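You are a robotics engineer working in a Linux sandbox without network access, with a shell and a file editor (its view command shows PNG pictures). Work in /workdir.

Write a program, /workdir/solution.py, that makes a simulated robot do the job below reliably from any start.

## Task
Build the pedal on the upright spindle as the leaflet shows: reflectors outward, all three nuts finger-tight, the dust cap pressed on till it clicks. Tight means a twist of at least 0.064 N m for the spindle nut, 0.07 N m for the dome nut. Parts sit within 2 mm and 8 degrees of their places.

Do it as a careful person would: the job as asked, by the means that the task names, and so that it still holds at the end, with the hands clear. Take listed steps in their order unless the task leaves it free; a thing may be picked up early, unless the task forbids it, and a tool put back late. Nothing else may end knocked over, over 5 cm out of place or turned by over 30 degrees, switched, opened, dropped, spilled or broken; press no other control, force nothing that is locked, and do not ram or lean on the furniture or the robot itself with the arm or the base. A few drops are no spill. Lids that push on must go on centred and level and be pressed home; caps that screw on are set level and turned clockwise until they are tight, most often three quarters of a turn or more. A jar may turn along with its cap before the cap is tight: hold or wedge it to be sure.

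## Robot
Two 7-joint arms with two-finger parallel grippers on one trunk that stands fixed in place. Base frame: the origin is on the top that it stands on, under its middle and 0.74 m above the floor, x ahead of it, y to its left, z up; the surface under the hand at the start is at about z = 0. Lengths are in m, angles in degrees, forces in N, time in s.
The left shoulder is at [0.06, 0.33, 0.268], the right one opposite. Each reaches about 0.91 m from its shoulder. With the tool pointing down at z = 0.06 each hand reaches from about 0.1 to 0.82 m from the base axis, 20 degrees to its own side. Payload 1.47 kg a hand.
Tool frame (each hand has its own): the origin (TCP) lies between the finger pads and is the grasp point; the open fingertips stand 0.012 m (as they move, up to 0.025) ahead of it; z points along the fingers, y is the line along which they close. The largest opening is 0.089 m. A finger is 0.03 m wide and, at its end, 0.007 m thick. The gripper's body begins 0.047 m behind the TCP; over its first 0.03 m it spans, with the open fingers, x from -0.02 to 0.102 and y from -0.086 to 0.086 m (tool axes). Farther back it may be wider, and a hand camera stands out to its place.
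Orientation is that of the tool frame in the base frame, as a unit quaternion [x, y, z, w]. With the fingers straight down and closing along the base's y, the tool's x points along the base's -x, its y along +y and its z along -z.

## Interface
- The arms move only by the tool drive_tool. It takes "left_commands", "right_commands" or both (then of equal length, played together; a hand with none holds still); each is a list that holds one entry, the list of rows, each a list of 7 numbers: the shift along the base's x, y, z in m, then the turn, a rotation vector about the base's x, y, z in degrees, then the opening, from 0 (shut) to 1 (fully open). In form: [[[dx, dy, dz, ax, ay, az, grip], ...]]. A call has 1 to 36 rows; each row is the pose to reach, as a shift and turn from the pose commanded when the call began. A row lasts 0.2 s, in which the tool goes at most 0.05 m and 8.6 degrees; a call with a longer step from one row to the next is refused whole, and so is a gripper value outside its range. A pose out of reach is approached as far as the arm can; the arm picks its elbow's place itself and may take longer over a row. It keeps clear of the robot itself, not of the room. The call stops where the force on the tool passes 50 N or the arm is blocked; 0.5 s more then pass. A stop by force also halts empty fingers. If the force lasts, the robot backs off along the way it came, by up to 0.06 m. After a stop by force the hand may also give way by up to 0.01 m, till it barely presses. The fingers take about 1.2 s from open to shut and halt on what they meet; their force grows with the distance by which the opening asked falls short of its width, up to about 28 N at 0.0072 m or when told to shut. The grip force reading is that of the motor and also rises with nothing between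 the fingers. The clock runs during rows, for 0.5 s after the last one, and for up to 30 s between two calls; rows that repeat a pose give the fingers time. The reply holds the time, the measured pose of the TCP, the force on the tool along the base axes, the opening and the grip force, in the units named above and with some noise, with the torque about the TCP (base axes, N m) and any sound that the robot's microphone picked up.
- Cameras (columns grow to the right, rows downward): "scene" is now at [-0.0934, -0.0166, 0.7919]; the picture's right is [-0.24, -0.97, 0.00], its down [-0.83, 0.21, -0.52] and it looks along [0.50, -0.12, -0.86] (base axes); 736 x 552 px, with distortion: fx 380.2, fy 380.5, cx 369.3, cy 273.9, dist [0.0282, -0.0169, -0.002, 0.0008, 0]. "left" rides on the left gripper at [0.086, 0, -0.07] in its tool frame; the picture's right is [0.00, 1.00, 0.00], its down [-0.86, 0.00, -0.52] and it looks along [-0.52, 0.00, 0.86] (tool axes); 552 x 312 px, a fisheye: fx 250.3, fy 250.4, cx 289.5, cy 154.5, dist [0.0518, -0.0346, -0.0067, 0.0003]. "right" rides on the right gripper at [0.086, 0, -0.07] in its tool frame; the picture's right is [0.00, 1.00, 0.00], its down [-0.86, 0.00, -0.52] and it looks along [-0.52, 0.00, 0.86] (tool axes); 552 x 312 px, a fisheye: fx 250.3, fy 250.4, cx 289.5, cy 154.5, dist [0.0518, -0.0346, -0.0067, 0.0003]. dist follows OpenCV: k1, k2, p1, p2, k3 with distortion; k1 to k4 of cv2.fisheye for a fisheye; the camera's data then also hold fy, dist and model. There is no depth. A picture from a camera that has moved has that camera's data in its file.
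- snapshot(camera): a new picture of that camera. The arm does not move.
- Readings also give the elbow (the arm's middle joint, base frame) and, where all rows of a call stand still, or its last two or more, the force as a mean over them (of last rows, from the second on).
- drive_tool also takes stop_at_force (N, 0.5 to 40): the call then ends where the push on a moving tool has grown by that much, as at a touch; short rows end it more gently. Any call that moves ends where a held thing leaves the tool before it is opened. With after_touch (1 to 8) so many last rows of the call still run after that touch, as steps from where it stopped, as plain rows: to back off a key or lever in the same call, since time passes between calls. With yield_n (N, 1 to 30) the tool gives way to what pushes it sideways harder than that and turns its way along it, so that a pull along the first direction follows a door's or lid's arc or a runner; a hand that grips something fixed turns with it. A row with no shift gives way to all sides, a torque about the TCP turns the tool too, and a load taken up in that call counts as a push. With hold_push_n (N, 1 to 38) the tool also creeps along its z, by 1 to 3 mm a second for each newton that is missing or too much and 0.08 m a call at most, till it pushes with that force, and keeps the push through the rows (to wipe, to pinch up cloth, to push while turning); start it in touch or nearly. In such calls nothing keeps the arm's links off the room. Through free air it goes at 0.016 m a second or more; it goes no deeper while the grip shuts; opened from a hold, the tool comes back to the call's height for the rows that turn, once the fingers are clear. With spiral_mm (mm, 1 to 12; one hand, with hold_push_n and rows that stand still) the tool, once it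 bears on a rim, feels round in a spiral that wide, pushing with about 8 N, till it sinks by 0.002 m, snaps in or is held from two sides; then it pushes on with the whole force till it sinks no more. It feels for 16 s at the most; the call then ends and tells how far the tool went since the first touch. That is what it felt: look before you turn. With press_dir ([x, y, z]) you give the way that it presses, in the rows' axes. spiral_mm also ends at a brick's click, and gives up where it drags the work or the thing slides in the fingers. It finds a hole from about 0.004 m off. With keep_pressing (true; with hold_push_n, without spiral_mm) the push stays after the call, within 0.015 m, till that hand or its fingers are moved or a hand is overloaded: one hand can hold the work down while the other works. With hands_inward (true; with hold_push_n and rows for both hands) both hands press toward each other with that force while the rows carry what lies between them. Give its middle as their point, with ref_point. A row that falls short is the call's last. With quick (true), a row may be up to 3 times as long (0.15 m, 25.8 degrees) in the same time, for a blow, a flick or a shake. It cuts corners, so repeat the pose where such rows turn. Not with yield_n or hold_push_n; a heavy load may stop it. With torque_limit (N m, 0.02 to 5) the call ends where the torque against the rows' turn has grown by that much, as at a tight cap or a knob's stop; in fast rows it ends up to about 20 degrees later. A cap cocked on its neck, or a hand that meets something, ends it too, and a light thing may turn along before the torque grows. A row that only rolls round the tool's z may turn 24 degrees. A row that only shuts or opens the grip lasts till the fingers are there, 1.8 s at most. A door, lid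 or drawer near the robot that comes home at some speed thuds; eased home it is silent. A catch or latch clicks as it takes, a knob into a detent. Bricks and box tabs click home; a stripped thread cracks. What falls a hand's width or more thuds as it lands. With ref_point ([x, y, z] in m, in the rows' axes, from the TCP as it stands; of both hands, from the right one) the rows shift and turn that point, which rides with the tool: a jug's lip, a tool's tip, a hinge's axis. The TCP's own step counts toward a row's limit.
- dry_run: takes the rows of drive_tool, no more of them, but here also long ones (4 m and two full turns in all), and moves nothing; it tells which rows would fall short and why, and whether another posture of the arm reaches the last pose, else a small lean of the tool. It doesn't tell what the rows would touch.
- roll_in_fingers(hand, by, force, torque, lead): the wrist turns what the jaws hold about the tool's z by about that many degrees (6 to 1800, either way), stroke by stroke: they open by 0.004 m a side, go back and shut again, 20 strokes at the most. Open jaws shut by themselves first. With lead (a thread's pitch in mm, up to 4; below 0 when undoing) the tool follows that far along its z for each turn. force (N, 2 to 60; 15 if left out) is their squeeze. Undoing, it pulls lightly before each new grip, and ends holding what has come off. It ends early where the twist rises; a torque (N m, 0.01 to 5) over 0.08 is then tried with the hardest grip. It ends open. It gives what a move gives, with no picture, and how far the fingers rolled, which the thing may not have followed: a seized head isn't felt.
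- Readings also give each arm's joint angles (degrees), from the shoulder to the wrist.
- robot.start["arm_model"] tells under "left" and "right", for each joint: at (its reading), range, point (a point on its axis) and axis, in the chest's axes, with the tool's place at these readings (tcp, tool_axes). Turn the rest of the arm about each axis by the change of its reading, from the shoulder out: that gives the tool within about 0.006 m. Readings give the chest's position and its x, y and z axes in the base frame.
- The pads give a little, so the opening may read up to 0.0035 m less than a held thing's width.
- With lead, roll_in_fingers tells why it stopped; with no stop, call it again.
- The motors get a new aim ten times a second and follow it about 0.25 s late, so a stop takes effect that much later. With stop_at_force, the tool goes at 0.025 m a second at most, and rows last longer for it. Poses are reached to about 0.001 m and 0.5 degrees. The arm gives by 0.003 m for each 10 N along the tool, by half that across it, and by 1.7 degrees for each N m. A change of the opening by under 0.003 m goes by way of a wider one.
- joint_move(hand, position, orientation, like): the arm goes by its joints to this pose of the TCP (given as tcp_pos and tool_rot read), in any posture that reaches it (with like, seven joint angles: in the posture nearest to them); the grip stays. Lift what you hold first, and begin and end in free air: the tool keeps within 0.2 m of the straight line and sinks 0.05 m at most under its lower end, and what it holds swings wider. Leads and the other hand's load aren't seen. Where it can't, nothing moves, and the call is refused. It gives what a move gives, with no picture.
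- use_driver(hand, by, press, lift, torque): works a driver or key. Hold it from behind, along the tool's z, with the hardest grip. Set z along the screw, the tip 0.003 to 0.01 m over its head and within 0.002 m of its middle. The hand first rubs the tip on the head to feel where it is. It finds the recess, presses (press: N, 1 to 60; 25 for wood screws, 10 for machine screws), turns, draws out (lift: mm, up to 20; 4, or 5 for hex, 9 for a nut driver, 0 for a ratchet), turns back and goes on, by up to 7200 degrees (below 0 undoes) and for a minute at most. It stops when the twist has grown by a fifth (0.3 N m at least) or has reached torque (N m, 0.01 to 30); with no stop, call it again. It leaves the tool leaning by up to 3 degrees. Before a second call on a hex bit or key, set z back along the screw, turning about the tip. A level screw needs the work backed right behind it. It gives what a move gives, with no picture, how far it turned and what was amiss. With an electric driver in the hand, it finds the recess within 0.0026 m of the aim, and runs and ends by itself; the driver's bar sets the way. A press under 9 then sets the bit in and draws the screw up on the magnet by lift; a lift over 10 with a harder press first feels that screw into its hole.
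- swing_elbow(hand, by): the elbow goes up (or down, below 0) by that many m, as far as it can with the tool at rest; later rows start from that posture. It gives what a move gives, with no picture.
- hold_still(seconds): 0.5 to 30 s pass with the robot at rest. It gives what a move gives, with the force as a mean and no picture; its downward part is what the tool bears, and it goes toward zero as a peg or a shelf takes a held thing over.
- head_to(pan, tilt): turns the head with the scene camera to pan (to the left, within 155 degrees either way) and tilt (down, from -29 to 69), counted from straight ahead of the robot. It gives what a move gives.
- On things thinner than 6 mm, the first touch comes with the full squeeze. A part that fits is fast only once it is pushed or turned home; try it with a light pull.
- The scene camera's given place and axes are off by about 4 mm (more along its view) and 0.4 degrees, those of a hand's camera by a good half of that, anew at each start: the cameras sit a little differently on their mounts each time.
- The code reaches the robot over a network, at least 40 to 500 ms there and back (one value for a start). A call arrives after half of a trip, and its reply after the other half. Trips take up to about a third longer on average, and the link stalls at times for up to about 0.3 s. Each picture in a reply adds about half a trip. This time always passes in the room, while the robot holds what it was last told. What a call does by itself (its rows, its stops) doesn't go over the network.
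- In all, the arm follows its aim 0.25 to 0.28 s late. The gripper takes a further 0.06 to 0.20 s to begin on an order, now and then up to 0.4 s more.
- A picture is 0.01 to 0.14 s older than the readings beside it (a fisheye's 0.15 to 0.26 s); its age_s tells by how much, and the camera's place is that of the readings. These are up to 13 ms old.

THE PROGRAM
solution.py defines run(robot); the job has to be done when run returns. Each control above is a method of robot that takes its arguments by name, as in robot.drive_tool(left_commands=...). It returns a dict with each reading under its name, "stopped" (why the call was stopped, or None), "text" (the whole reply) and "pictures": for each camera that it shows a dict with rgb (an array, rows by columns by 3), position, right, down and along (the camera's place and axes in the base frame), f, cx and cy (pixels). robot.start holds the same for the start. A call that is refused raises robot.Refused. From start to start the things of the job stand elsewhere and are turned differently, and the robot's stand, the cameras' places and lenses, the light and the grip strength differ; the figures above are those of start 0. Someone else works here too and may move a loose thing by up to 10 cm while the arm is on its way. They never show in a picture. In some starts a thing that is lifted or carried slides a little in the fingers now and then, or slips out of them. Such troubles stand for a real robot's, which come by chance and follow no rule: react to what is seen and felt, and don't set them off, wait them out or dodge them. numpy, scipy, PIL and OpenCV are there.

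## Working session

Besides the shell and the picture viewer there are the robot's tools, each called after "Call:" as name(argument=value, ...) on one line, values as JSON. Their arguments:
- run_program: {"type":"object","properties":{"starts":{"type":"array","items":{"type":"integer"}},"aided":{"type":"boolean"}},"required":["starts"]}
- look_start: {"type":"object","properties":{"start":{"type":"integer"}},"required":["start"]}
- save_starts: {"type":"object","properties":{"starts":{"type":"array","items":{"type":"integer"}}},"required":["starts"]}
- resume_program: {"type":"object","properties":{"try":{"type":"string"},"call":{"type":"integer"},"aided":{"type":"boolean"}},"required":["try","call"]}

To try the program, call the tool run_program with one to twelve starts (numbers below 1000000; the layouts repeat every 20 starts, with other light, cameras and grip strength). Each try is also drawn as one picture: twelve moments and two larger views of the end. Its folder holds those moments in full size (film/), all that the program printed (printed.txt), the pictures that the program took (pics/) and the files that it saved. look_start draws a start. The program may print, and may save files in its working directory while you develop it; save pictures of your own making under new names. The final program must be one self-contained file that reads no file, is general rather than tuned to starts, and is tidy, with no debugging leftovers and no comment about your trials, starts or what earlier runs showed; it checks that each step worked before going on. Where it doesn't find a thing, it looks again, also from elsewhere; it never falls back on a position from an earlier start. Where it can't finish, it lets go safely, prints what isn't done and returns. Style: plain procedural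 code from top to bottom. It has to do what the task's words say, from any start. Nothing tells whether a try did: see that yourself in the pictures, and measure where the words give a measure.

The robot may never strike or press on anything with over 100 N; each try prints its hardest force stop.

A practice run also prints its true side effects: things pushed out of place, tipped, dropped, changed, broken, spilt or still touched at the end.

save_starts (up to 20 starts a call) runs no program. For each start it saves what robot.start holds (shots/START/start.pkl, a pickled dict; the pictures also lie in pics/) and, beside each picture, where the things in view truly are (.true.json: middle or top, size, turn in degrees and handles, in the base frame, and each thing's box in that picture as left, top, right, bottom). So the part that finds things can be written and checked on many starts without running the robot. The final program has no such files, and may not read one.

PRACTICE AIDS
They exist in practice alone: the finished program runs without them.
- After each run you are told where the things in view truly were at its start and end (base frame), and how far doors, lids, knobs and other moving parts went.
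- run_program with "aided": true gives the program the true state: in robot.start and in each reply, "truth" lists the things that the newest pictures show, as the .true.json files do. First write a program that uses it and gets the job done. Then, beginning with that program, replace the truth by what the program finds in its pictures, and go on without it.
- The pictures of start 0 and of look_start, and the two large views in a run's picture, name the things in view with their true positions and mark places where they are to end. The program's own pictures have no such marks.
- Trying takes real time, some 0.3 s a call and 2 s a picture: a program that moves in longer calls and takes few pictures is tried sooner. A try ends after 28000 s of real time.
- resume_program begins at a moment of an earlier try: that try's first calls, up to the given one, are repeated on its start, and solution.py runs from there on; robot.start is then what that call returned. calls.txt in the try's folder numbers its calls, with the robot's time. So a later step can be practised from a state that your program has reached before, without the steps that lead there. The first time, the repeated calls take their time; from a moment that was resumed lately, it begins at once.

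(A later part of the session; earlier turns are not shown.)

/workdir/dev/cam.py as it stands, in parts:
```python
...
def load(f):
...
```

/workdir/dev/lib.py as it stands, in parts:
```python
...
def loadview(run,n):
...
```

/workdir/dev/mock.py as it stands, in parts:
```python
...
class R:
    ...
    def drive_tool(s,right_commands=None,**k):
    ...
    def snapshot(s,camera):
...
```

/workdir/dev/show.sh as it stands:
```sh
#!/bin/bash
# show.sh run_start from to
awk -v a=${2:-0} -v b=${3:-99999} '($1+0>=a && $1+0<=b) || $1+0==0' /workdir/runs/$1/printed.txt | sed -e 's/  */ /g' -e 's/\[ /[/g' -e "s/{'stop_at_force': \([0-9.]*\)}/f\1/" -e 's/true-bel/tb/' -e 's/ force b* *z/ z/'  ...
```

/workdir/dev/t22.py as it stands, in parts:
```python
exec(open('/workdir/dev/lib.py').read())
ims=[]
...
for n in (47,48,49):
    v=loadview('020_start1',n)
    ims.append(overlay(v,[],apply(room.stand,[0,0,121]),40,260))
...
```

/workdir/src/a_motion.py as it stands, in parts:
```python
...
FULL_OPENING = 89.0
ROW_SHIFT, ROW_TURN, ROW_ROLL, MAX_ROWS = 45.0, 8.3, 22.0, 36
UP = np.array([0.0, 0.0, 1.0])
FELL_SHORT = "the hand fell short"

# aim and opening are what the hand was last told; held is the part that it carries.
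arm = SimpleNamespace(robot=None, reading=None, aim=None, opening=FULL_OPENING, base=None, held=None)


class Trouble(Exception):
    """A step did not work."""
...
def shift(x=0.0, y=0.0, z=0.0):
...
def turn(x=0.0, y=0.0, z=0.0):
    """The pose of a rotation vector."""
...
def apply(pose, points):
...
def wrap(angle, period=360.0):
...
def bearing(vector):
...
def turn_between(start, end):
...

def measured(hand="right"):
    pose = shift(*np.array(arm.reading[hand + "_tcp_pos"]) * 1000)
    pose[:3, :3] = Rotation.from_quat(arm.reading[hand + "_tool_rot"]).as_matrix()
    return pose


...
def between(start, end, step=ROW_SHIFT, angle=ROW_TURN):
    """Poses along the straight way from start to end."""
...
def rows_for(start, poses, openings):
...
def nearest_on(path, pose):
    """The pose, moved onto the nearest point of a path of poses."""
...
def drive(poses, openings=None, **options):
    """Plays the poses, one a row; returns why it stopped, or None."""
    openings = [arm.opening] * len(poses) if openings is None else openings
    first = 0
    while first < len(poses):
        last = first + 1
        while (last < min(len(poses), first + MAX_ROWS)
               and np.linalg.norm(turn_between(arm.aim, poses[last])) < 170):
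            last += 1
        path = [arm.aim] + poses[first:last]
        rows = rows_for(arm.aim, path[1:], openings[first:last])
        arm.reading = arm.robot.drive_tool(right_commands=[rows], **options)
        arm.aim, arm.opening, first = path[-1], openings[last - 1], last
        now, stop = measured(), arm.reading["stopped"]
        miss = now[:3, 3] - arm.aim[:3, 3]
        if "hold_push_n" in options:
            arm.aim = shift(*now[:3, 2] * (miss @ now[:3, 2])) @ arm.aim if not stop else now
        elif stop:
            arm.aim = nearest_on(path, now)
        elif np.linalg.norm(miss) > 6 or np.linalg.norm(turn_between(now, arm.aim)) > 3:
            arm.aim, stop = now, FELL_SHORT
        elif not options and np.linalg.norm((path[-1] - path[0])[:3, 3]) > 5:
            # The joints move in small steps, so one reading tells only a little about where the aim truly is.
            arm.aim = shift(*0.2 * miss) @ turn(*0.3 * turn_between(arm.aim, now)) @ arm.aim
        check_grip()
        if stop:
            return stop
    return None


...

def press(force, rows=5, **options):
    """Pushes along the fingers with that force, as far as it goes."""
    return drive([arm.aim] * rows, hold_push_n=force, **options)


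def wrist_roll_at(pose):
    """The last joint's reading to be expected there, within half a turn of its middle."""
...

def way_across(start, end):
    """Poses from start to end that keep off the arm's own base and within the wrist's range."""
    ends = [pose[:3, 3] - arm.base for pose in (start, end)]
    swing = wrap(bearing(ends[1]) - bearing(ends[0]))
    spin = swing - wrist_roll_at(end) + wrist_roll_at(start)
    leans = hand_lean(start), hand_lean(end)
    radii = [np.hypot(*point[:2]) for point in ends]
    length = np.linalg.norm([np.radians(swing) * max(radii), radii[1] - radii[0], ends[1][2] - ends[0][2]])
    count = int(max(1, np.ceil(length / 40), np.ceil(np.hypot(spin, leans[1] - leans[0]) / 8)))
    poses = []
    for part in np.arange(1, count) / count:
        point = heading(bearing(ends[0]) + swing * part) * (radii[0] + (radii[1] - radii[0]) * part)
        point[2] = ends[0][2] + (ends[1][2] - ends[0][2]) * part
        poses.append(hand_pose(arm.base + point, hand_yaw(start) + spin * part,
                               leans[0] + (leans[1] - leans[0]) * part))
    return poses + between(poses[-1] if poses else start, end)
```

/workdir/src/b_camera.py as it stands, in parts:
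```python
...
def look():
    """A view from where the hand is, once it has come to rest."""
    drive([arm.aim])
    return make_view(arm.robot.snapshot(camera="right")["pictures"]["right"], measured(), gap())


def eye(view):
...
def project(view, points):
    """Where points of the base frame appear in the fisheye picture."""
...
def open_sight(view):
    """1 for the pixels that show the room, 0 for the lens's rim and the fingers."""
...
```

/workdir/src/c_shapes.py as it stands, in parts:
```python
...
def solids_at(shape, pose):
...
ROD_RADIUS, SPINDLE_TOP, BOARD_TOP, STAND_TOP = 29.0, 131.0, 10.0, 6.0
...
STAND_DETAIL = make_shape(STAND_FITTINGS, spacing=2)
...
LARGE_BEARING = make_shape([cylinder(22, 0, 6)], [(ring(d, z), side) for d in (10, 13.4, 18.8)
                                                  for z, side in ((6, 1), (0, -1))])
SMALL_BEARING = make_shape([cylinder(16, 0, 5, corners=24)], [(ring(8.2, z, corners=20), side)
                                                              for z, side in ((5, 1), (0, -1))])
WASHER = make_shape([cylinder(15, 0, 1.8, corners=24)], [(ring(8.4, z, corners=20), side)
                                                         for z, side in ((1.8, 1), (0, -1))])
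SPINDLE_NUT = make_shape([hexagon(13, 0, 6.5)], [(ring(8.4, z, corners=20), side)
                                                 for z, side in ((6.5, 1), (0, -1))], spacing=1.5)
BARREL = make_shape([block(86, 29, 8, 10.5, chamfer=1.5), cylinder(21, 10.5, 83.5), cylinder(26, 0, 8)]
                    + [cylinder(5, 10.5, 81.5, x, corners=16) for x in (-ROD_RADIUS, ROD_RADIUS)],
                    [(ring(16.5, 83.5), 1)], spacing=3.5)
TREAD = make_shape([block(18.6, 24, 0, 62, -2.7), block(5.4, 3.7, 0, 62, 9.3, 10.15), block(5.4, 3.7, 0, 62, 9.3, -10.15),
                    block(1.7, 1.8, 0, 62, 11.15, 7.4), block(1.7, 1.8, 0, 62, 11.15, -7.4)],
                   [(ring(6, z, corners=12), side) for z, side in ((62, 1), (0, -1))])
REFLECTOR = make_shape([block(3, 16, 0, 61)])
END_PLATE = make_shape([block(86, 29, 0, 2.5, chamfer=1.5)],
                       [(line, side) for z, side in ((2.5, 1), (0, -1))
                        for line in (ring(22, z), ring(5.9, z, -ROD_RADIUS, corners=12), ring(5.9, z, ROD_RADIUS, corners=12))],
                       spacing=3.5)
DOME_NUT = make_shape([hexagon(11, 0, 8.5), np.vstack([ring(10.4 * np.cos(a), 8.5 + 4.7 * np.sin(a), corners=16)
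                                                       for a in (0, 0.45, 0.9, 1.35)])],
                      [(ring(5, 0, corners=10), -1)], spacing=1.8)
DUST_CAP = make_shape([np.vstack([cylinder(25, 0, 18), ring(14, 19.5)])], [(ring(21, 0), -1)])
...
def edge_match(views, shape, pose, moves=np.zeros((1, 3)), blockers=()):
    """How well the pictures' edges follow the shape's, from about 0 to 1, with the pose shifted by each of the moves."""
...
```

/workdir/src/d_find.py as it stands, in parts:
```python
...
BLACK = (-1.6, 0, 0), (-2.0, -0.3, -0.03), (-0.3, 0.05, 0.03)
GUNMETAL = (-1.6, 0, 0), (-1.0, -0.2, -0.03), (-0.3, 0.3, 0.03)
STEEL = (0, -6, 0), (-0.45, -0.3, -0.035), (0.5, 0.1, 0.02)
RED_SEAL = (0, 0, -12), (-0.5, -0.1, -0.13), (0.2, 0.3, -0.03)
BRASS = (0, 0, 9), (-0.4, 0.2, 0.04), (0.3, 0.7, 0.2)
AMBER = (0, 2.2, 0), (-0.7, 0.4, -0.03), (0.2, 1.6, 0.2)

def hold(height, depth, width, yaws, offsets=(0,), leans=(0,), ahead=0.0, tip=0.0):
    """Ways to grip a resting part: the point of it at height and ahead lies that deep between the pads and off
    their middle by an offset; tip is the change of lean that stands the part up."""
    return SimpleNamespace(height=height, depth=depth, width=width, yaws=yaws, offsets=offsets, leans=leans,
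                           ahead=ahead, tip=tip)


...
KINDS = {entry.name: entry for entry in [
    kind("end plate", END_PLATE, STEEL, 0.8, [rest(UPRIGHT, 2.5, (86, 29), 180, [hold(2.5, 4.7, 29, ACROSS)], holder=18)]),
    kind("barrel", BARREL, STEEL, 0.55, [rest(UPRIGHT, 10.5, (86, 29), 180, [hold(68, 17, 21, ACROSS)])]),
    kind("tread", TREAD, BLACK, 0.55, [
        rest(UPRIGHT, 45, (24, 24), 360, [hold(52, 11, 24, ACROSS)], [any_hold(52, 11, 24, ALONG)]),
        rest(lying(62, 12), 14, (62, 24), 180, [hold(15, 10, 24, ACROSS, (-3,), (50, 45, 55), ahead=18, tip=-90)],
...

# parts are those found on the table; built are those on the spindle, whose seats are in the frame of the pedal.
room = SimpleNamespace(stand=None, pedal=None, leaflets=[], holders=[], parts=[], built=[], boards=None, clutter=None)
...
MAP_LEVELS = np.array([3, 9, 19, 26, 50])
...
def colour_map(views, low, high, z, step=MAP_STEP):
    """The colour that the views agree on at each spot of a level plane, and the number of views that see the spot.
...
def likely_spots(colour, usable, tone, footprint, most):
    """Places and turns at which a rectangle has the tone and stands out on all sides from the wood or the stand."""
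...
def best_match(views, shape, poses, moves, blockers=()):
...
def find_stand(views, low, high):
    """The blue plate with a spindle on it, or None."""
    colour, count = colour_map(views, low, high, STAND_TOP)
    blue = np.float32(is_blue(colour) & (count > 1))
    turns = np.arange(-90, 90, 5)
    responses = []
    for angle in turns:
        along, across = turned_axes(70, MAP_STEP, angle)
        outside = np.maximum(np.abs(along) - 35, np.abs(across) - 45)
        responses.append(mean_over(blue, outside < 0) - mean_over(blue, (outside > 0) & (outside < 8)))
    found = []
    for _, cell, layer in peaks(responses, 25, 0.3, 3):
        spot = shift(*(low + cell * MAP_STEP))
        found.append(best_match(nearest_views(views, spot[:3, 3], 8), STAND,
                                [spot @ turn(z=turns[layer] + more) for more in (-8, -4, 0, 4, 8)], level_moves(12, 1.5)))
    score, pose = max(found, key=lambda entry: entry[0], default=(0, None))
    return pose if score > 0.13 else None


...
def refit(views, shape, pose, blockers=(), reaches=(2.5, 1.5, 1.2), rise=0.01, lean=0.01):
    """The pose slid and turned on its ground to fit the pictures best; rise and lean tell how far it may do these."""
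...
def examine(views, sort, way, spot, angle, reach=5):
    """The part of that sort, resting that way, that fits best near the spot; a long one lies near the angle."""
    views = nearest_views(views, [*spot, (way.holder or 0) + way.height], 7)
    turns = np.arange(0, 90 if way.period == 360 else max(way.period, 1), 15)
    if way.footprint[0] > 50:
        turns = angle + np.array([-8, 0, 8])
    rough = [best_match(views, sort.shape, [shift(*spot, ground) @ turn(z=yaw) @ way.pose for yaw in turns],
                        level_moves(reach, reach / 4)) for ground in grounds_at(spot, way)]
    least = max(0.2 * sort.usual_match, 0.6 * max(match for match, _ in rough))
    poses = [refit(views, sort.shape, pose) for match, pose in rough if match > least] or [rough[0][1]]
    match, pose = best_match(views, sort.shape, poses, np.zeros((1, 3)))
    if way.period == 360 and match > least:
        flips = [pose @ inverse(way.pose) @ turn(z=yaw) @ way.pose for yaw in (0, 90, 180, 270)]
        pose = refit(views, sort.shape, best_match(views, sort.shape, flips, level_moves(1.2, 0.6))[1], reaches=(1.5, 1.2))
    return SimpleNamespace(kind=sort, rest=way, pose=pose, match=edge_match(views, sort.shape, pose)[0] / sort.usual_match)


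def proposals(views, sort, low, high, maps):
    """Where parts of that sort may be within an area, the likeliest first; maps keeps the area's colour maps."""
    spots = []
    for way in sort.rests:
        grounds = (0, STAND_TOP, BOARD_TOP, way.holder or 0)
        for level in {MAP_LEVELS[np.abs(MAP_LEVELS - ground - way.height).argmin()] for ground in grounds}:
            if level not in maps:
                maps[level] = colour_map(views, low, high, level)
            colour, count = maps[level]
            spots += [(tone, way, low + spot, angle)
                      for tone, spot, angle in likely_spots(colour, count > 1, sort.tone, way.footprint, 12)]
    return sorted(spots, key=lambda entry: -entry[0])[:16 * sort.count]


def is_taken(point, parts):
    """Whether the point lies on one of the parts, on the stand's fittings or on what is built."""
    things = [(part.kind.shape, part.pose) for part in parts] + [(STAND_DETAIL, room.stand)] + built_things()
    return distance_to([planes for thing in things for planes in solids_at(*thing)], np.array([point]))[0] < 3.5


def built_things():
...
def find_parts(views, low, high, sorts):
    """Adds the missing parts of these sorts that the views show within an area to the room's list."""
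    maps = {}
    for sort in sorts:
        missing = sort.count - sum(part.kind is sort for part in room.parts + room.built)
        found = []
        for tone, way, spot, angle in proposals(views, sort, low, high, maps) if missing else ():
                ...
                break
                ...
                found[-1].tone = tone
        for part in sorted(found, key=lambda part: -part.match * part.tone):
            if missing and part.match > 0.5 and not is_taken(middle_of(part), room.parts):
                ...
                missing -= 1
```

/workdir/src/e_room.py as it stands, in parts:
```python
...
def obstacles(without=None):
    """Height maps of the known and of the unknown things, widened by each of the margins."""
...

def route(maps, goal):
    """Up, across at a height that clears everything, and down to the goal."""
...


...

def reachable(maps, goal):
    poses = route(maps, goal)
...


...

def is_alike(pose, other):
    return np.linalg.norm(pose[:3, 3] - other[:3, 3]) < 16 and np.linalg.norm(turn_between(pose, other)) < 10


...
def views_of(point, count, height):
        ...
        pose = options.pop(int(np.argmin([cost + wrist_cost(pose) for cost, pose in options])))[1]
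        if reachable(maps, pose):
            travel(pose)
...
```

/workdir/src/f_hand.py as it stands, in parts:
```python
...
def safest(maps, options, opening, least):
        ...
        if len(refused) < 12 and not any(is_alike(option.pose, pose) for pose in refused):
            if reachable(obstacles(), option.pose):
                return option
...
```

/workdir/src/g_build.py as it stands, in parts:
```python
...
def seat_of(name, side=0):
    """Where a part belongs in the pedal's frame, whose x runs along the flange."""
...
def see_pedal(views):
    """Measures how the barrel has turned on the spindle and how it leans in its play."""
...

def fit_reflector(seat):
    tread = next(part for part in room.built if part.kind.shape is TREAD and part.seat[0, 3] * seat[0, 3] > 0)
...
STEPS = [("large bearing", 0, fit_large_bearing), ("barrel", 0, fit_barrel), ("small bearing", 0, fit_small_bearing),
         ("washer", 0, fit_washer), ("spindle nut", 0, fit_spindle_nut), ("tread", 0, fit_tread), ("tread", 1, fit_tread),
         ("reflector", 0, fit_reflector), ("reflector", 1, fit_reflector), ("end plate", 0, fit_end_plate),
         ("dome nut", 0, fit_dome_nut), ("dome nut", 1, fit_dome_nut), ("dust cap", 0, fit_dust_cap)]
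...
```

```bash
cd /workdir; dev/show.sh 020_start0 421 540 170 | head -20; python3 - <<'E'
import pickle,numpy as np
np.set_printoptions(precision=3,suppress=True,linewidth=200)
d=pickle.load(open('/workdir/shots/4/start.pkl','rb'))
m=d['arm_model']['right']
for k,v in m.items(): print(k,np.array(v).round(3).tolist())
import json,glob
for s in range(20):
    T={}
    for c in('scene','left','right'):
        for t in json.load(open(f'/workdir/shots/{s}/pics/000_{c}.true.json'))['things']: T[(t['name'],tuple(np.round(t['centre'],2)))]=t
    print(s,[(t['name'][:5],int(t['centre'][0]*1000),int(t['centre'][1]*1000),t['yaw'],t['tilt']) for t in T.values() if 'spindle' in t['name'] and 'nut' not in t['name'] or 'stand' in t['name'] or (t['tilt']>20 and t['name'] in('rubber tread','dome nut','dust cap','pedal barrel'))])
E
```

```text
 421.9 seat view 56 washer pedal 90.0 [-0.6 -0.7] match 1.20 raised 3.1 off [0.1 -0.1 3.1] yaw -5.0 tb [0.6 0.5 0.3] yaw -106.0 tilt 10
 421.9 push_down
 438.4 > {'hold_push_n': 5} z 147.6 F [-0.3, 0.2, 3.7] T [0.0, 0.01, 0.01] gap 9.7 
 446.4 seat view 58 washer pedal 90.1 [-0.5 -0.7] match 1.06 raised -0.6 off [-0.1 -0.5 -0.6] yaw 2.1 tb [-0. 0.7 1. ] yaw -109.0 tilt 0
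 446.4 fit_spindle_nut
 457.3 close spindle nut views 60 [345.9 -9.3 25.3] yaw -0 match 1.18 tb [0.1 0.3 -0.3] yaw -90.0 tilt 0
 457.3 grip yaw -0 lean -0 point [0. 0. 20.] roll -138 clear [6, 6]
 468.7 held view 64 0.35 d [0. -0.1 0. ] rot [0. -0. -0.] foot [346.2 -9.7 45.6] tb [-0.2 -0.3 0.2] yaw -90.0 tilt 0
 468.7 picked gap 12.8 lean [-0. -0.] foot [346.2 -9.7 45.6] tb [-0.2 -0.3 0.2] yaw -90.0 tilt 0
 472.3 held view 65 0.34 d [-0.1 0. -0.1] rot [-0. -0. -0.] foot [349.2 -130.7 152.5] tb [-0.3 -0.3 0.3] yaw -105.0 tilt 0
 474.3 held view 66 0.20 d [0.1 -0. 0.1] rot [-0. -0. 0.] foot [347.9 -130.8 138.4] tb [0.1 -0.2 0.3] yaw -105.0 tilt 0
 477.4 > f2.5 row 6 z 154.7 F [0.9, -1.7, -0.7] T [-0.04, -0.04, 0.02] gap 12.8 foot [348.2 -130. 130.5] tb [-0.2 0. 0.2] yaw -105.0 tilt 0
 539.3 > roll_in_fingers {'by': 1800, 'lead': 1.25, 'force': 15, 'torque': 0.12} {'fingers rolled': 1190.0, 'strokes': 7} z 149.2 F [-0.9, 0.4, 0.3] T [0.0, -0.02, -0.01]
Not done: dust cap: the hand fell short.
at [-55.5, -38.37, 35.62, 128.96, 21.31, 84.22, 151.55]
range [[-175.0, 175.0], [-116.0, 118.0], [-175.0, 175.0], [-3.0, 181.0], [-175.0, 175.0], [-95.0, 178.0], [-175.0, 175.0]]
point [[0.06, -0.33, 0.0], [0.06, -0.33, 0.0], [-0.043, -0.18, 0.23], [0.001, -0.19, 0.256], [0.321, -0.331, 0.294], [0.321, -0.331, 0.294], [0.388, -0.367, 0.197]]
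axis [[0.0, 0.0, 1.0], [0.824, 0.566, 0.0], [-0.352, 0.511, 0.784], [0.411, 0.837, -0.362], [0.875, -0.474, -0.101], [0.476, 0.88, 0.0], [0.0, 0.0, -1.0]]Traceback (most recent call last):
  File "<stdin>", line 5, in <module>
numpy._core._exceptions._UFuncOutputCastingError: Cannot cast ufunc 'multiply' output from dtype('float64') to dtype('bool') with casting rule 'same_kind'
```

```bash
cd /workdir; python3 - <<'E'
import numpy as np
import json,glob
for s in range(20):
    T={}
    for c in('scene','left','right'):
        for t in json.load(open(f'/workdir/shots/{s}/pics/000_{c}.true.json'))['things']: T[(t['name'],tuple(np.round(t['centre'],2)))]=t
    print(s,[(t['name'][:9],int(t['centre'][0]*1000),int(t['centre'][1]*1000),t['yaw'],t['tilt']) for t in T.values() if 'spindle' in t['name'] and 'nut' not in t['name'] or 'stand' in t['name'] or (t['tilt']>20 and t['name'] in('rubber tread','dome nut','dust cap','pedal barrel'))])
E
grep -h "mount" runs/0{18,20}*/printed.txt | cut -c1-120; ls dev
```

```text
0 []
1 []
2 []
3 []
4 []
5 []
6 [('rubber tr', 217, -72, 74.0, 90)]
7 [('rubber tr', 204, -421, -157.0, 90)]
8 [('rubber tr', 488, -291, -8.0, 90)]
9 []
10 []
11 [('rubber tr', 265, -148, -75.0, 90)]
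12 []
13 []
14 []
15 [('dome nut', 374, -28, -4.0, 90)]
16 []
17 []
18 []
19 []
  95.3  mount [-3.  -1.5 -3. ] offset [ 0.9 -0.3  1.2] level -0.43 stand [ 348.  -129.8    0. ] leaflets 3 real 305
  94.0  mount [1.2 1.5 0.1] offset [-0.1  0.7  0.2] level -0.45 stand [348.4 -79.2   0. ] leaflets 3 real 261
 106.8  mount [-0.7  0.2 -4.8] offset [0.7 0.1 0.1] level -0.04 stand [ 348.2 -180.     0. ] leaflets 3 real 289
 125.7  mount [ 0.3 -0.5  0.3] offset [ 0.8 -0.3  0. ] level 0.01 stand [ 347.8 -379.9    0. ] leaflets 4 real 302
  97.5  mount [-3.  -1.7 -2.8] offset [ 0.8 -0.2  0.4] stand [ 348.  -129.9    0. ] leaflets 3 real 150 cpu 59
1405.5     >  {'torque_limit': 0.12} row 6 (right hand): the torque grew by the amount asked; the commanded pose is now 
  96.0  mount [ 1.   1.9 -0.7] offset [-0.1  0.7  0.5] stand [348.4 -79.4   0. ] leaflets 3 real 143 cpu 50
 112.1  mount [-0.9  0.  -5. ] offset [0.7 0.  0.2] stand [ 348.2 -179.9    0. ] leaflets 3 real 154 cpu 54
ba.py
base.py
cal0.npy
cam.py
crop.py
e1.py
e10.py
e2.py
e3.py
e4.py
e5.py
e6.py
e7.py
e8.py
e9.py
fit.py
last.sh
lib.py
log.py
m_parts.py
m_stand.py
mk.sh
mock.py
mont.py
s1.py
show.sh
stand0.json
standrough.py
t1.py
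t10.py
t11.py
t12.py
t13.py
t14.py
t15.py
t16.py
t17.py
t18.py
t19.py
t2.py
t20.py
t21.py
t22.py
t23.py
t3.py
t4.py
t5.py
t6.py
t7.py
t8.py
t9.py
x1.py
```

```bash
cd /workdir; export OMP_NUM_THREADS=1 OPENBLAS_NUM_THREADS=1; cat > dev/t24.py <<'E'
exec(open('/workdir/dev/lib.py').read())
import glob
# seat matches with the part there and not yet there
def seatfit(views,sort,seat):
    place = room.pedal @ seat
    blockers = [planes for shape, pose in built_things() + [(STAND_DETAIL, room.stand)] if not np.allclose(pose, place) for planes in solids_at(shape, pose)]
    turns = np.arange(0, sort.rests[0].period, 10) if sort.rests[0].period in (60, 360) else [0]
    raises = np.outer(np.arange(-0.5, SPINDLE_TOP + 1 - seat[2, 3], 0.5), UP)
    rough = best_match(views, sort.shape, [place @ turn(z=yaw) for yaw in turns], raises, blockers)[1]
    pose = refit(views, sort.shape, rough, blockers, rise=1)
    return edge_match(views, sort.shape, pose, blockers=blockers)[0] / sort.usual_match, pose[2, 3] - place[2, 3], pose
for run in('020_start0','020_start1','020_start4'):
    seats=[int(l.split('seat view')[1].split()[0]) for l in open(f'runs/{run}/printed.txt') if 'seat view' in l]
    for n in seats:
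        V=[loadview(run,n),loadview(run,n+1)]
        k=len(room.built)
        if 'fit_reflector' in V[0].d['stack']: continue
        name,side,_=STEPS[k]; sort=KINDS[name]; seat=seat_of(name,side)
        if room.built: see_pedal(V)
        a=seatfit(V,sort,seat)
        room.built.append(SimpleNamespace(kind=sort,seat=seat))
        if k: see_pedal(V)
        if k+1<len(STEPS):
            n2,s2,_=STEPS[k+1]; b=seatfit(V,KINDS[n2],seat_of(n2,s2))
        print(run,n,name,'%.2f %.1f'%a[:2],'| absent',n2,'%.2f %.1f'%b[:2],'| pedal %.1f'%bearing(room.pedal[:3,0]),apply(room.pedal,[0,0,117])[:2]-room.stand[:2,3])
E
python3 dev/t24.py
```

```text
020_start0 28 large bearing 1.24 0.2 | absent barrel 0.13 50.0 | pedal 0.0 [0. 0.]
020_start0 37 barrel 1.24 0.1 | absent small bearing 0.83 0.6 | pedal 89.9 [-0.54 -0.66]
020_start0 47 small bearing 0.79 -0.4 | absent washer 0.84 2.7 | pedal 90.0 [-0.43 -0.78]
020_start0 56 washer 1.20 3.1 | absent spindle nut 0.83 -1.0 | pedal 90.0 [-0.64 -0.73]
020_start0 58 washer 1.06 -0.6 | absent spindle nut 0.59 -1.8 | pedal 90.1 [-0.48 -0.74]
020_start0 67 spindle nut 0.82 0.1 | absent tread 0.21 31.6 | pedal 88.1 [-0.59 -0.66]
020_start0 76 tread 0.94 0.1 | absent tread 0.23 3.2 | pedal 88.2 [-0.21 -0.81]
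020_start0 85 tread 0.98 -0.4 | absent reflector 0.76 2.2 | pedal 88.8 [-0.27 -0.7 ]
020_start0 97 reflector 0.86 -1.0 | absent reflector 0.20 3.5 | pedal 88.9 [ 0.02 -0.86]
020_start0 109 reflector 1.19 0.0 | absent end plate 0.07 0.7 | pedal 88.7 [ 0.07 -1.  ]
020_start0 118 end plate 0.82 0.9 | absent dome nut 0.32 0.9 | pedal 88.9 [ 0.14 -0.89]
020_start0 132 dome nut 0.31 4.3 | absent dome nut 0.39 -0.2 | pedal 88.8 [ 0.03 -1.  ]
020_start0 147 dome nut 0.99 -0.4 | absent dust cap 0.14 -0.5 | pedal 84.9 [ 0.13 -0.44]
020_start1 28 large bearing 1.29 0.2 | absent barrel 0.25 7.7 | pedal -0.0 [0. 0.]
020_start1 37 barrel 1.09 0.1 | absent small bearing 1.06 0.2 | pedal 89.7 [-0.99 -0.64]
020_start1 48 small bearing 0.78 -0.7 | absent washer 0.81 3.5 | pedal 89.6 [-0.77 -0.7 ]
020_start4 39 large bearing 1.20 0.6 | absent barrel 0.21 67.9 | pedal 0.0 [0. 0.]
020_start4 48 barrel 1.05 0.1 | absent small bearing 1.02 1.3 | pedal 90.1 [0.26 0.32]
020_start4 57 small bearing 1.19 0.4 | absent washer 0.97 -1.0 | pedal 89.7 [0.1  0.17]
020_start4 66 washer 1.26 0.2 | absent spindle nut 0.48 -1.3 | pedal 90.0 [0.09 0.22]
020_start4 75 spindle nut 0.78 0.7 | absent tread 0.44 13.0 | pedal 89.9 [0.24 0.39]
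```

```bash
cd /workdir; export OMP_NUM_THREADS=1 OPENBLAS_NUM_THREADS=1; cat > dev/t25.py <<'E'
exec(open('/workdir/dev/lib.py').read())
def tone_shown(views, sort, pose):
    points = apply(pose, sort.shape.edges[:, 0])
    out=[]
    for view in views:
        px=project(view,points); lo,hi=px.min(0).astype(int),px.max(0).astype(int)+1
        mask=np.zeros(view.open_sight.shape,np.uint8); cv2.fillConvexPoly(mask,cv2.convexHull(np.round(px).astype(np.int32)),1)
        c=view.colour[(mask>0)&(view.open_sight>0)]
        w,l,h=map(np.float32,sort.tone)
        out.append(np.mean(np.all((c>l)&(c<h),1)))
    return np.round(out,2)
for run in('020_start0','020_start1','020_start4','018_start0','018_start1','018_start9'):
    seats=[int(l.split('seat view')[1].split()[0]) for l in open(f'runs/{run}/printed.txt') if 'seat view' in l]
    for n in seats:
        V=[loadview(run,n),loadview(run,n+1)]
        k=len(room.built)
        if 'fit_reflector' in V[0].d['stack'] or k>11: continue
        name,side,_=STEPS[k]; sort=KINDS[name]; seat=seat_of(name,side)
        n2,s2,_=STEPS[k+1]
        if run<'020' and k not in(1,2,3,4): continue
        print(run,n,name,tone_shown(V,sort,room.pedal@seat),'| absent',n2,tone_shown(V,KINDS[n2],room.pedal@seat_of(n2,s2)))
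E
python3 dev/t25.py
```

```text
020_start0 28 large bearing [0.05 0.11] | absent barrel [0.39 0.52]
020_start0 37 barrel [0.54 0.8 ] | absent small bearing [0. 0.]
020_start0 47 small bearing [0.   0.05] | absent washer [0. 0.]
020_start0 56 washer [0.02 0.08] | absent spindle nut [0.31 0.29]
020_start0 58 washer [0.01 0.3 ] | absent spindle nut [0.61 0.31]
020_start0 67 spindle nut [0.48 0.57] | absent tread [0.11 0.34]
020_start0 76 tread [0.74 0.9 ] | absent tread [0.52 0.13]
020_start0 85 tread [0.8  0.84] | absent reflector [0. 0.]
020_start0 97 reflector [0.15 0.33] | absent reflector [0. 0.]
020_start0 109 reflector [0.   0.28] | absent end plate [0.3  0.28]
020_start0 118 end plate [0.52 0.75] | absent dome nut [0.12 0.93]
020_start0 132 dome nut [0.85 0.59] | absent dome nut [0.85 0.44]
020_start0 147 dome nut [0.63 0.68] | absent dust cap [0.61 0.5 ]
020_start1 28 large bearing [0.03 0.12] | absent barrel [0.48 0.44]
020_start1 37 barrel [0.45 0.8 ] | absent small bearing [0. 0.]
020_start1 48 small bearing [0.02 0.03] | absent washer [0. 0.]
020_start4 39 large bearing [0.16 0.09] | absent barrel [0.45 0.43]
020_start4 48 barrel [0.57 0.85] | absent small bearing [0. 0.]
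020_start4 57 small bearing [0.   0.02] | absent washer [0. 0.]
020_start4 66 washer [0.06 0.02] | absent spindle nut [0.44 0.48]
020_start4 75 spindle nut [0.49 0.58] | absent tread [0.12 0.56]
018_start0 37 barrel [0.81 0.7 ] | absent small bearing [0. 0.]
018_start0 46 small bearing [0.01 0.02] | absent washer [0. 0.]
018_start1 37 barrel [0.85 0.8 ] | absent small bearing [0. 0.]
018_start1 46 small bearing [0. 0.] | absent washer [0. 0.]
018_start9 46 barrel [0.79 0.78] | absent small bearing [0. 0.]
018_start9 64 small bearing [0.   0.01] | absent washer [0. 0.]
```

```bash
cd /workdir; export OMP_NUM_THREADS=1 OPENBLAS_NUM_THREADS=1; sed -i 's/out.append(np.mean(np.all((c>l)&(c<h),1)))/out.append(np.percentile(c@w,92) if len(c) else 0)/; s/if run<.020. and k not in(1,2,3,4): continue/if k not in (0,1,2,3,6,7,8): continue/' dev/t25.py; python3 dev/t25.py | cut -c1-100
```

```text
020_start0 28 large bearing [1.29 2.01] | absent barrel [2.75 3.2 ]
020_start0 37 barrel [1.55 1.53] | absent small bearing [0.33 0.35]
020_start0 47 small bearing [1.37 1.04] | absent washer [-0.12 -0.11]
020_start0 56 washer [1.7  1.73] | absent spindle nut [1.19 1.17]
020_start0 58 washer [1.46 1.71] | absent spindle nut [1.51 1.3 ]
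020_start0 85 tread [1.84 2.29] | absent reflector [-0.27 -0.19]
020_start0 97 reflector [1.55 2.09] | absent reflector [ 0.17 -0.04]
020_start0 109 reflector [0.63 2.45] | absent end plate [1.13 1.1 ]
020_start1 28 large bearing [1.43 1.48] | absent barrel [2.52 3.06]
020_start1 37 barrel [1.6  1.58] | absent small bearing [0.39 0.38]
020_start1 48 small bearing [1.43 1.06] | absent washer [-0.16 -0.07]
020_start4 39 large bearing [1.69 1.46] | absent barrel [3.08 2.64]
020_start4 48 barrel [1.65 1.27] | absent small bearing [0.32 0.33]
020_start4 57 small bearing [0.78 0.96] | absent washer [-0.14 -0.13]
020_start4 66 washer [1.31 1.23] | absent spindle nut [1.36 1.16]
018_start0 28 large bearing [1.92 2.23] | absent barrel [3.2  2.93]
018_start0 37 barrel [1.53 1.54] | absent small bearing [0.37 0.39]
018_start0 46 small bearing [1.51 1.02] | absent washer [-0.13 -0.06]
018_start1 28 large bearing [1.51 1.92] | absent barrel [3.1  2.86]
018_start1 37 barrel [1.24 1.58] | absent small bearing [0.36 0.38]
018_start1 46 small bearing [1.2  0.81] | absent washer [-0.12 -0.07]
018_start9 37 large bearing [1.86 1.39] | absent barrel [3.31 2.87]
018_start9 46 barrel [1.35 1.52] | absent small bearing [0.34 0.36]
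018_start9 64 small bearing [0.95 1.22] | absent washer [-0.09 -0.11]
```

```bash
cd /workdir; mkdir -p bak; cp -r src bak/src_020; python3 - <<'E'
import re
def sub(f,a,b):
    s=open(f).read(); assert s.count(a)==1,(f,a,s.count(a)); open(f,'w').write(s.replace(a,b))
A='src/a_motion.py'
sub(A,'''# aim and opening are what the hand was last told; held is the part that it carries.
arm = SimpleNamespace(robot=None, reading=None, aim=None, opening=FULL_OPENING, base=None, held=None)
''','''# aim and opening are what the hand was last told; held is the part that it carries.
arm = SimpleNamespace(robot=None, reading=None, aim=None, opening=FULL_OPENING, base=None, held=None, heard="")
''')
sub(A,'''def measured(hand="right"):''','''def ask(control, **arguments):
    """Calls one of the robot's controls and notes what the microphone heard."""
    try:
        reply = getattr(arm.robot, control)(**arguments)
    except arm.robot.Refused as why:
        raise Trouble(f"the robot refused a call ({why})") from why
    arm.heard += reply.get("heard") or ""
    return reply


def measured(hand="right"):''')
sub(A,'''        arm.reading = arm.robot.drive_tool(right_commands=[rows], **options)
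''','''        arm.reading = ask("drive_tool", right_commands=[rows], **options)
''')
sub(A,'''        if "hold_push_n" in options:
            arm.aim = shift(*now[:3, 2] * (miss @ now[:3, 2])) @ arm.aim if not stop else now
        elif stop:
            arm.aim = nearest_on(path, now)
        elif np.linalg.norm(miss) > 6 or np.linalg.norm(turn_between(now, arm.aim)) > 3:
            arm.aim, stop = now, FELL_SHORT
        elif not options and np.linalg.norm((path[-1] - path[0])[:3, 3]) > 5:
            # The joints move in small steps, so one reading tells only a little about where the aim truly is.
            arm.aim = shift(*0.2 * miss) @ turn(*0.3 * turn_between(arm.aim, now)) @ arm.aim
''','''        if "hold_push_n" in options:
            arm.aim = shift(z=miss[2]) @ arm.aim if not stop else now
        elif stop:
            arm.aim = nearest_on(path, now)
        elif np.linalg.norm(miss) > 6 or np.linalg.norm(turn_between(now, arm.aim)) > 3:
            arm.aim, stop = now, FELL_SHORT
        elif not options and np.linalg.norm((path[-1] - path[0])[:3, 3]) > 5:
            # The joints move in small steps, so a small miss tells only a little about where the aim truly is.
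            trust = np.where(np.abs(miss) > 1.8, 0.8, 0.2)
            arm.aim = shift(*trust * miss) @ turn(*0.3 * turn_between(arm.aim, now)) @ arm.aim
''')
sub(A,'''def press(force, rows=5, **options):
    """Pushes along the fingers with that force, as far as it goes."""
    return drive([arm.aim] * rows, hold_push_n=force, **options)


def wrist_roll_at(pose):''','''def press(force, rows):
    """Pushes down with that force, as far as it goes."""
    drive([arm.aim] * rows, hold_push_n=force, press_dir=[0, 0, -1])


def ease_off(height):
    """Rises after a push, which leaves the aim deeper than the hand."""
    drive(between(arm.aim, shift(z=height) @ arm.aim, 10))


def wrist_roll_at(pose):''')
sub(A,'''def way_across(start, end):
    """Poses from start to end that keep off the arm's own base and within the wrist's range."""
    ends = [pose[:3, 3] - arm.base for pose in (start, end)]
    swing = wrap(bearing(ends[1]) - bearing(ends[0]))
    spin = swing - wrist_roll_at(end) + wrist_roll_at(start)
''','''def way_across(start, end, other_way=False):
    """Poses from start to end that keep off the arm's own base and within the wrist's range.

    Near the ends of that range, the wrist may get there by turning the other way round.
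    """
    ends = [pose[:3, 3] - arm.base for pose in (start, end)]
    swing = wrap(bearing(ends[1]) - bearing(ends[0]))
    roll = wrist_roll_at(end)
    spin = swing - roll + wrist_roll_at(start) + other_way * np.copysign(360, roll)
''')
sub('src/b_camera.py','arm.robot.snapshot(camera="right")','ask("snapshot", camera="right")')
E='src/e_room.py'
sub(E,'def route(maps, goal):','def route(maps, goal, other_way=False):')
sub(E,'way_across(start, end)\n','way_across(start, end, other_way)\n')
s=open(E).read()
a=s.index('def reachable(maps, goal):'); b=s.index('def is_alike(')
s=s[:a]+'''def proven_route(maps, goal):
    """A route to the goal that the arm can follow, or None."""
    for other_way in (False, True) if abs(wrist_roll_at(goal)) > 125 else (False,):
        poses = route(maps, goal, other_way)
        some = poses[::-int(np.ceil(len(poses) / MAX_ROWS))][::-1]
        reply = ask("dry_run", right_commands=[rows_for(arm.aim, some, [arm.opening] * len(some))])
        if "right hand would fall short" not in reply:
            return poses
    return None


def travel(goal):
    maps = obstacles()
    doubtful = abs(wrist_roll_at(goal)) > 125
    stop = drive(doubtful and proven_route(maps, goal) or route(maps, goal))
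    if stop == FELL_SHORT:
        stop = drive(proven_route(maps, goal) or route(maps, goal))
    if stop:
        raise Trouble(stop)


'''+s[b:]
s=s.replace('if reachable(maps, pose):','if proven_route(maps, pose):')
open(E,'w').write(s)
F='src/f_hand.py'
sub(F,'if reachable(obstacles(), option.pose):','if proven_route(obstacles(), option.pose):')
E
grep -n "def wrist_cost" -A5 src/e_room.py; sed -n 1,40p start0/pics/000_scene.json | head -5; ls pics | head -50
```

```text
141:def wrist_cost(pose):
142-    """Grows with the wrist's way to the pose, and steeply near the ends of its range."""
143-    roll = wrist_roll_at(pose)
144-    return abs(roll - arm.reading["right_joint angles"][6]) / 180 + max(0.0, abs(roll) - 150) / 6
145-
146-
{"position": [-0.0934, -0.0166, 0.7919], "right": [-0.2409, -0.9705, 0.0], "down": [-0.8299, 0.206, -0.5185], "along": [0.5032, -0.1249, -0.8551], "f": 380.2, "cx": 369.3, "cy": 273.9, "fy": 380.5, "dist": [0.0282, -0.0169, -0.002, 0.0008, 0], "model": "radial", "age_s": 0.103}a.png
all0.png
all1.png
b.png
barrel.png
m.png
sc0.png
sc12.png
sc16.png
sc4.png
sc8.png
t.png
tread1.png
```

```bash
cd /workdir; python3 - <<'E'
def sub(f,a,b):
    s=open(f).read(); assert s.count(a)==1,(f,a,s.count(a)); open(f,'w').write(s.replace(a,b))
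D='src/d_find.py'
s=open(D).read()
a=s.index('def hold(height'); b=s.index('# parts are those found on the table')
s=s[:a]+'''def hold(height, depth, width, yaws, offsets=(0,), leans=(0,), ahead=0.0, tip=0.0, fuss=0.3):
    """Ways to grip a resting part: the point of it at height and ahead lies that deep between the pads and off
    their middle by an offset.

    tip is the change of lean that stands a fallen part up; fuss is the cost of each degree off the first lean.
    """
    return SimpleNamespace(height=height, depth=depth, width=width, yaws=yaws, offsets=offsets, leans=leans,
                           ahead=ahead, tip=tip, fuss=fuss)


def any_hold(height, depth, width, yaws):
    return hold(height, depth, width, yaws, (0, -7, 7, -12, 12), (0, -15, 15, -30, 30), fuss=0.07)


def rest(pose, height, footprint, period, holds, spare_holds=(), holder=None):
    """One way for a part to rest: its pose on the ground, and the height and size of the section that is looked for.

    period is the turn after which it looks the same (0 if round). holds are for fitting it or standing it up,
    spare_holds only for moving it to a free place. holder is the height of its foot on its own holder.
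    """
    spare_holds = [*spare_holds, any_hold(holds[0].height, holds[0].depth, holds[0].width, holds[0].yaws)]
    return SimpleNamespace(pose=pose, height=height, footprint=footprint, period=period, holds=holds,
                           spare_holds=spare_holds, holder=holder)


def lying(length, height, roll=0.0, slope=0.0):
    """On its side, with its top toward x."""
    return shift(z=height) @ turn(y=90 + slope) @ shift(z=-length / 2) @ turn(z=roll)


def on_edge(thickness, height, width, roll=0.0):
    """A ring or nut that stands on its rim."""
    return rest(lying(thickness, height / 2, roll), height / 2, (10, 10), 180,
                [hold(height / 2, 4, width, ACROSS, (-11,), tip=42)])


def kind(name, shape, tone, usual_match, rests, count=1):
    return SimpleNamespace(name=name, shape=shape, tone=tone, usual_match=usual_match, rests=rests, count=count)


UPRIGHT = np.eye(4)
ALL_ROUND, ON_FLATS, ACROSS, ALONG = range(0, 360, 15), range(0, 360, 60), (0, 180), (90, 270)
SLIGHT_LEANS = (0, -12, 12)
KINDS = {entry.name: entry for entry in [
    kind("end plate", END_PLATE, STEEL, 0.8, [
        rest(UPRIGHT, 2.5, (86, 29), 180, [hold(2.5, 4.7, 29, ACROSS)], holder=18)]),
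    kind("barrel", BARREL, STEEL, 0.55, [
        rest(UPRIGHT, 10.5, (86, 29), 180, [hold(68, 17, 21, ACROSS)]),
        rest(lying(83.5, 12.7, 90, 3.1), 19, (83, 21), 360,
             [hold(12, 7, 63, (0,), (-8,), (50, 45, 55), ahead=12, tip=-93.1),
              hold(12, 7, 63, (180,), (8,), (-38,), ahead=-12, tip=93.1)])]),
    kind("tread", TREAD, BLACK, 0.55, [
        rest(UPRIGHT, 45, (24, 24), 360, [hold(52, 11, 24, ACROSS)], [any_hold(52, 11, 24, ALONG)]),
        rest(lying(62, 12), 14, (62, 24), 180, [hold(15, 10, 24, ACROSS, (-3,), (50, 45, 55), ahead=18, tip=-90)],
             [any_hold(15, 10, 62, ALONG)])], count=2),
    kind("dust cap", DUST_CAP, BLACK, 0.75, [
        rest(UPRIGHT, 10, (22, 22), 0, [hold(13, 6.5, 25, ALL_ROUND)]),
        rest(lying(19.5, 12.5), 12, (21, 21), 360, [hold(12.5, 6, 25, (0,), (-6,), (48,), tip=-75),
                                                    hold(12.5, 6, 25, (180,), (-6,), (-20,), tip=72)]),
        rest(shift(z=19.5) @ turn(x=180), 10, (22, 22), 0, [hold(11, 6, 25, ALL_ROUND, (-6,), (-15,), tip=65)])]),
    kind("reflector", REFLECTOR, AMBER, 0.42, [
        rest(UPRIGHT, 40, (6, 16), 180, [hold(54, 7, 3, ALONG)], holder=10),
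        rest(lying(61, 1.5), 3, (61, 16), 180, [hold(3, 1.5, 16, ACROSS, (-13.5,), (45,), ahead=24)],
             [any_hold(3, 3, 16, ACROSS)])], count=2),
    kind("small bearing", SMALL_BEARING, RED_SEAL, 0.45, [
        rest(UPRIGHT, 5, (14, 14), 0, [hold(5, 3.1, 16, ALL_ROUND, leans=SLIGHT_LEANS)], holder=22),
        on_edge(5, 16, 16)]),
    kind("large bearing", LARGE_BEARING, RED_SEAL, 0.37, [
        rest(UPRIGHT, 6, (19, 19), 0, [hold(6, 5.5, 22, ALL_ROUND, leans=SLIGHT_LEANS)], holder=22),
        on_edge(6, 22, 22)]),
    kind("washer", WASHER, BRASS, 0.52, [
        rest(UPRIGHT, 2, (13, 13), 0, [hold(1.8, 3.3, 15, ALL_ROUND, leans=SLIGHT_LEANS)], holder=22)]),
    kind("spindle nut", SPINDLE_NUT, GUNMETAL, 0.53, [
        rest(UPRIGHT, 5, (13, 13), 60, [hold(6, 5, 13, ON_FLATS)], holder=22),
        on_edge(6.5, 13, 15, 30)]),
    kind("dome nut", DOME_NUT, STEEL, 0.32, [
        rest(UPRIGHT, 8, (10, 10), 60, [hold(6, 3.5, 12, ON_FLATS)]),
        rest(lying(13, 5.5, 30), 7, (10, 10), 360, [hold(6, 3.5, 12.7, (0,), (-12,), (55,), tip=-63),
                                                    hold(6, 4, 12.7, (180,), (-12,), tip=58)],
             [any_hold(6, 3.5, 12.7, ACROSS)])], count=2)]}

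'''+s[b:]
open(D,'w').write(s)
sub(D,'''    turns = np.arange(0, 90 if way.period == 360 else max(way.period, 1), 15)
    if way.footprint[0] > 50:
        turns = angle + np.array([-8, 0, 8])
''','''    turns = np.arange(0, np.clip(way.period, 1, 180), 15)
    if way.footprint[0] > 50:
        turns = np.add.outer(np.arange(0, way.period, 180), angle + np.array([-8, 0, 8])).ravel()
''')
s=open(D).read()
a=s.index('def proposals('); b=s.index('def is_taken(')
s=s[:a]+'''def proposals(views, sort, way, low, high, maps):
    """Where parts may rest that way within an area, the likeliest first; maps keeps the area's colour maps."""
    spots = []
    grounds = (0, STAND_TOP, BOARD_TOP, way.holder or 0)
    for level in {MAP_LEVELS[np.abs(MAP_LEVELS - ground - way.height).argmin()] for ground in grounds}:
        if level not in maps:
            maps[level] = colour_map(views, low, high, level)
        colour, count = maps[level]
        spots += [(tone, low + spot, angle)
                  for tone, spot, angle in likely_spots(colour, count > 1, sort.tone, way.footprint, 12)]
    return sorted(spots, key=lambda entry: -entry[0])[:8 + 8 * sort.count]


'''+s[b:]
a=s.index('        found = []\n        for tone, way, spot'); b=s.index('        for part in sorted(found')
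s=s[:a]+'''        found, sure = [], []
        for way in sort.rests:
            for tone, spot, angle in proposals(views, sort, way, low, high, maps) if len(sure) < missing else ():
                if len(sure) >= missing and tone < 0.9 * min(part.tone for part in sure):
                    break
                if not is_taken([*spot, (way.holder or 0) + way.height], room.parts + sure):
                    found.append(examine(views, sort, way, spot, angle))
                    found[-1].tone = tone
                    sure += found[-1:] if found[-1].match > 0.8 else []
'''+s[b:]
open(D,'w').write(s)
E
cat dev/t15.py
```

```text
exec(open('/workdir/dev/lib.py').read())
np.set_printoptions(linewidth=200,suppress=True)
N={'end plate':'pedal end plate','barrel':'pedal barrel','tread':'rubber tread','reflector':'amber reflector','washer':'brass washer'}
for s in map(int,sys.argv[1:]):
    V,T=dataset(s); camera.mount,room.stand,room.leaflets=pickle.load(open(f'/workdir/data/cal{s}.pkl','rb')); room.pedal=room.stand
    for v in V: develop(v)
    room.parts=[]; room.holders=[]; t0=time.time()
    find_parts(V,SEARCH_LOW,SEARCH_HIGH,KINDS.values()); t1=time.time()
    line=''
    for p in room.parts:
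        m=middle_of(p); t=min([t for t in T if t['name']==N.get(p.kind.name,p.kind.name)],key=lambda t:np.linalg.norm(m-np.array(t['centre'])*1000))
        d=np.linalg.norm(m-np.array(t['centre'])*1000); ly=p.rest is not p.kind.rests[0]
        dy=wrap(bearing(p.pose[:3,0])-t['yaw'],p.rest.period) if p.rest.period and not ly else 0
        line+=' %s %.1f%s%s%s'%(p.kind.name[:3],p.match,' d%d'%d if d>3 else '',' L' if ly else '',' y%d'%dy if abs(dy)>5 else '')
    room.boards, room.clutter = map_boards(V), map_clutter(V)
    pickle.dump((room.boards,room.clutter,[(p.kind.name,int(p.rest is not p.kind.rests[0]),p.pose) for p in room.parts]),open(f'/workdir/data/room{s}.pkl','wb'))
    print(s,len(room.parts),line,round(t1-t0),round(time.time()-t1),flush=True)
```

```bash
cd /workdir; export OMP_NUM_THREADS=1 OPENBLAS_NUM_THREADS=1; sed -i 's/^    room.boards, room.clutter = map_boards.*$//; s/^    pickle.dump((room.boards.*$//' dev/t15.py; (python3 dev/t15.py 0 1 2 3 4 5 6 7 8 9 > /tmp/f1.txt 2>&1 &) ; (python3 dev/t15.py 10 11 12 13 14 15 16 17 18 19 > /tmp/f2.txt 2>&1 &) ; echo started
```

```text
started
```

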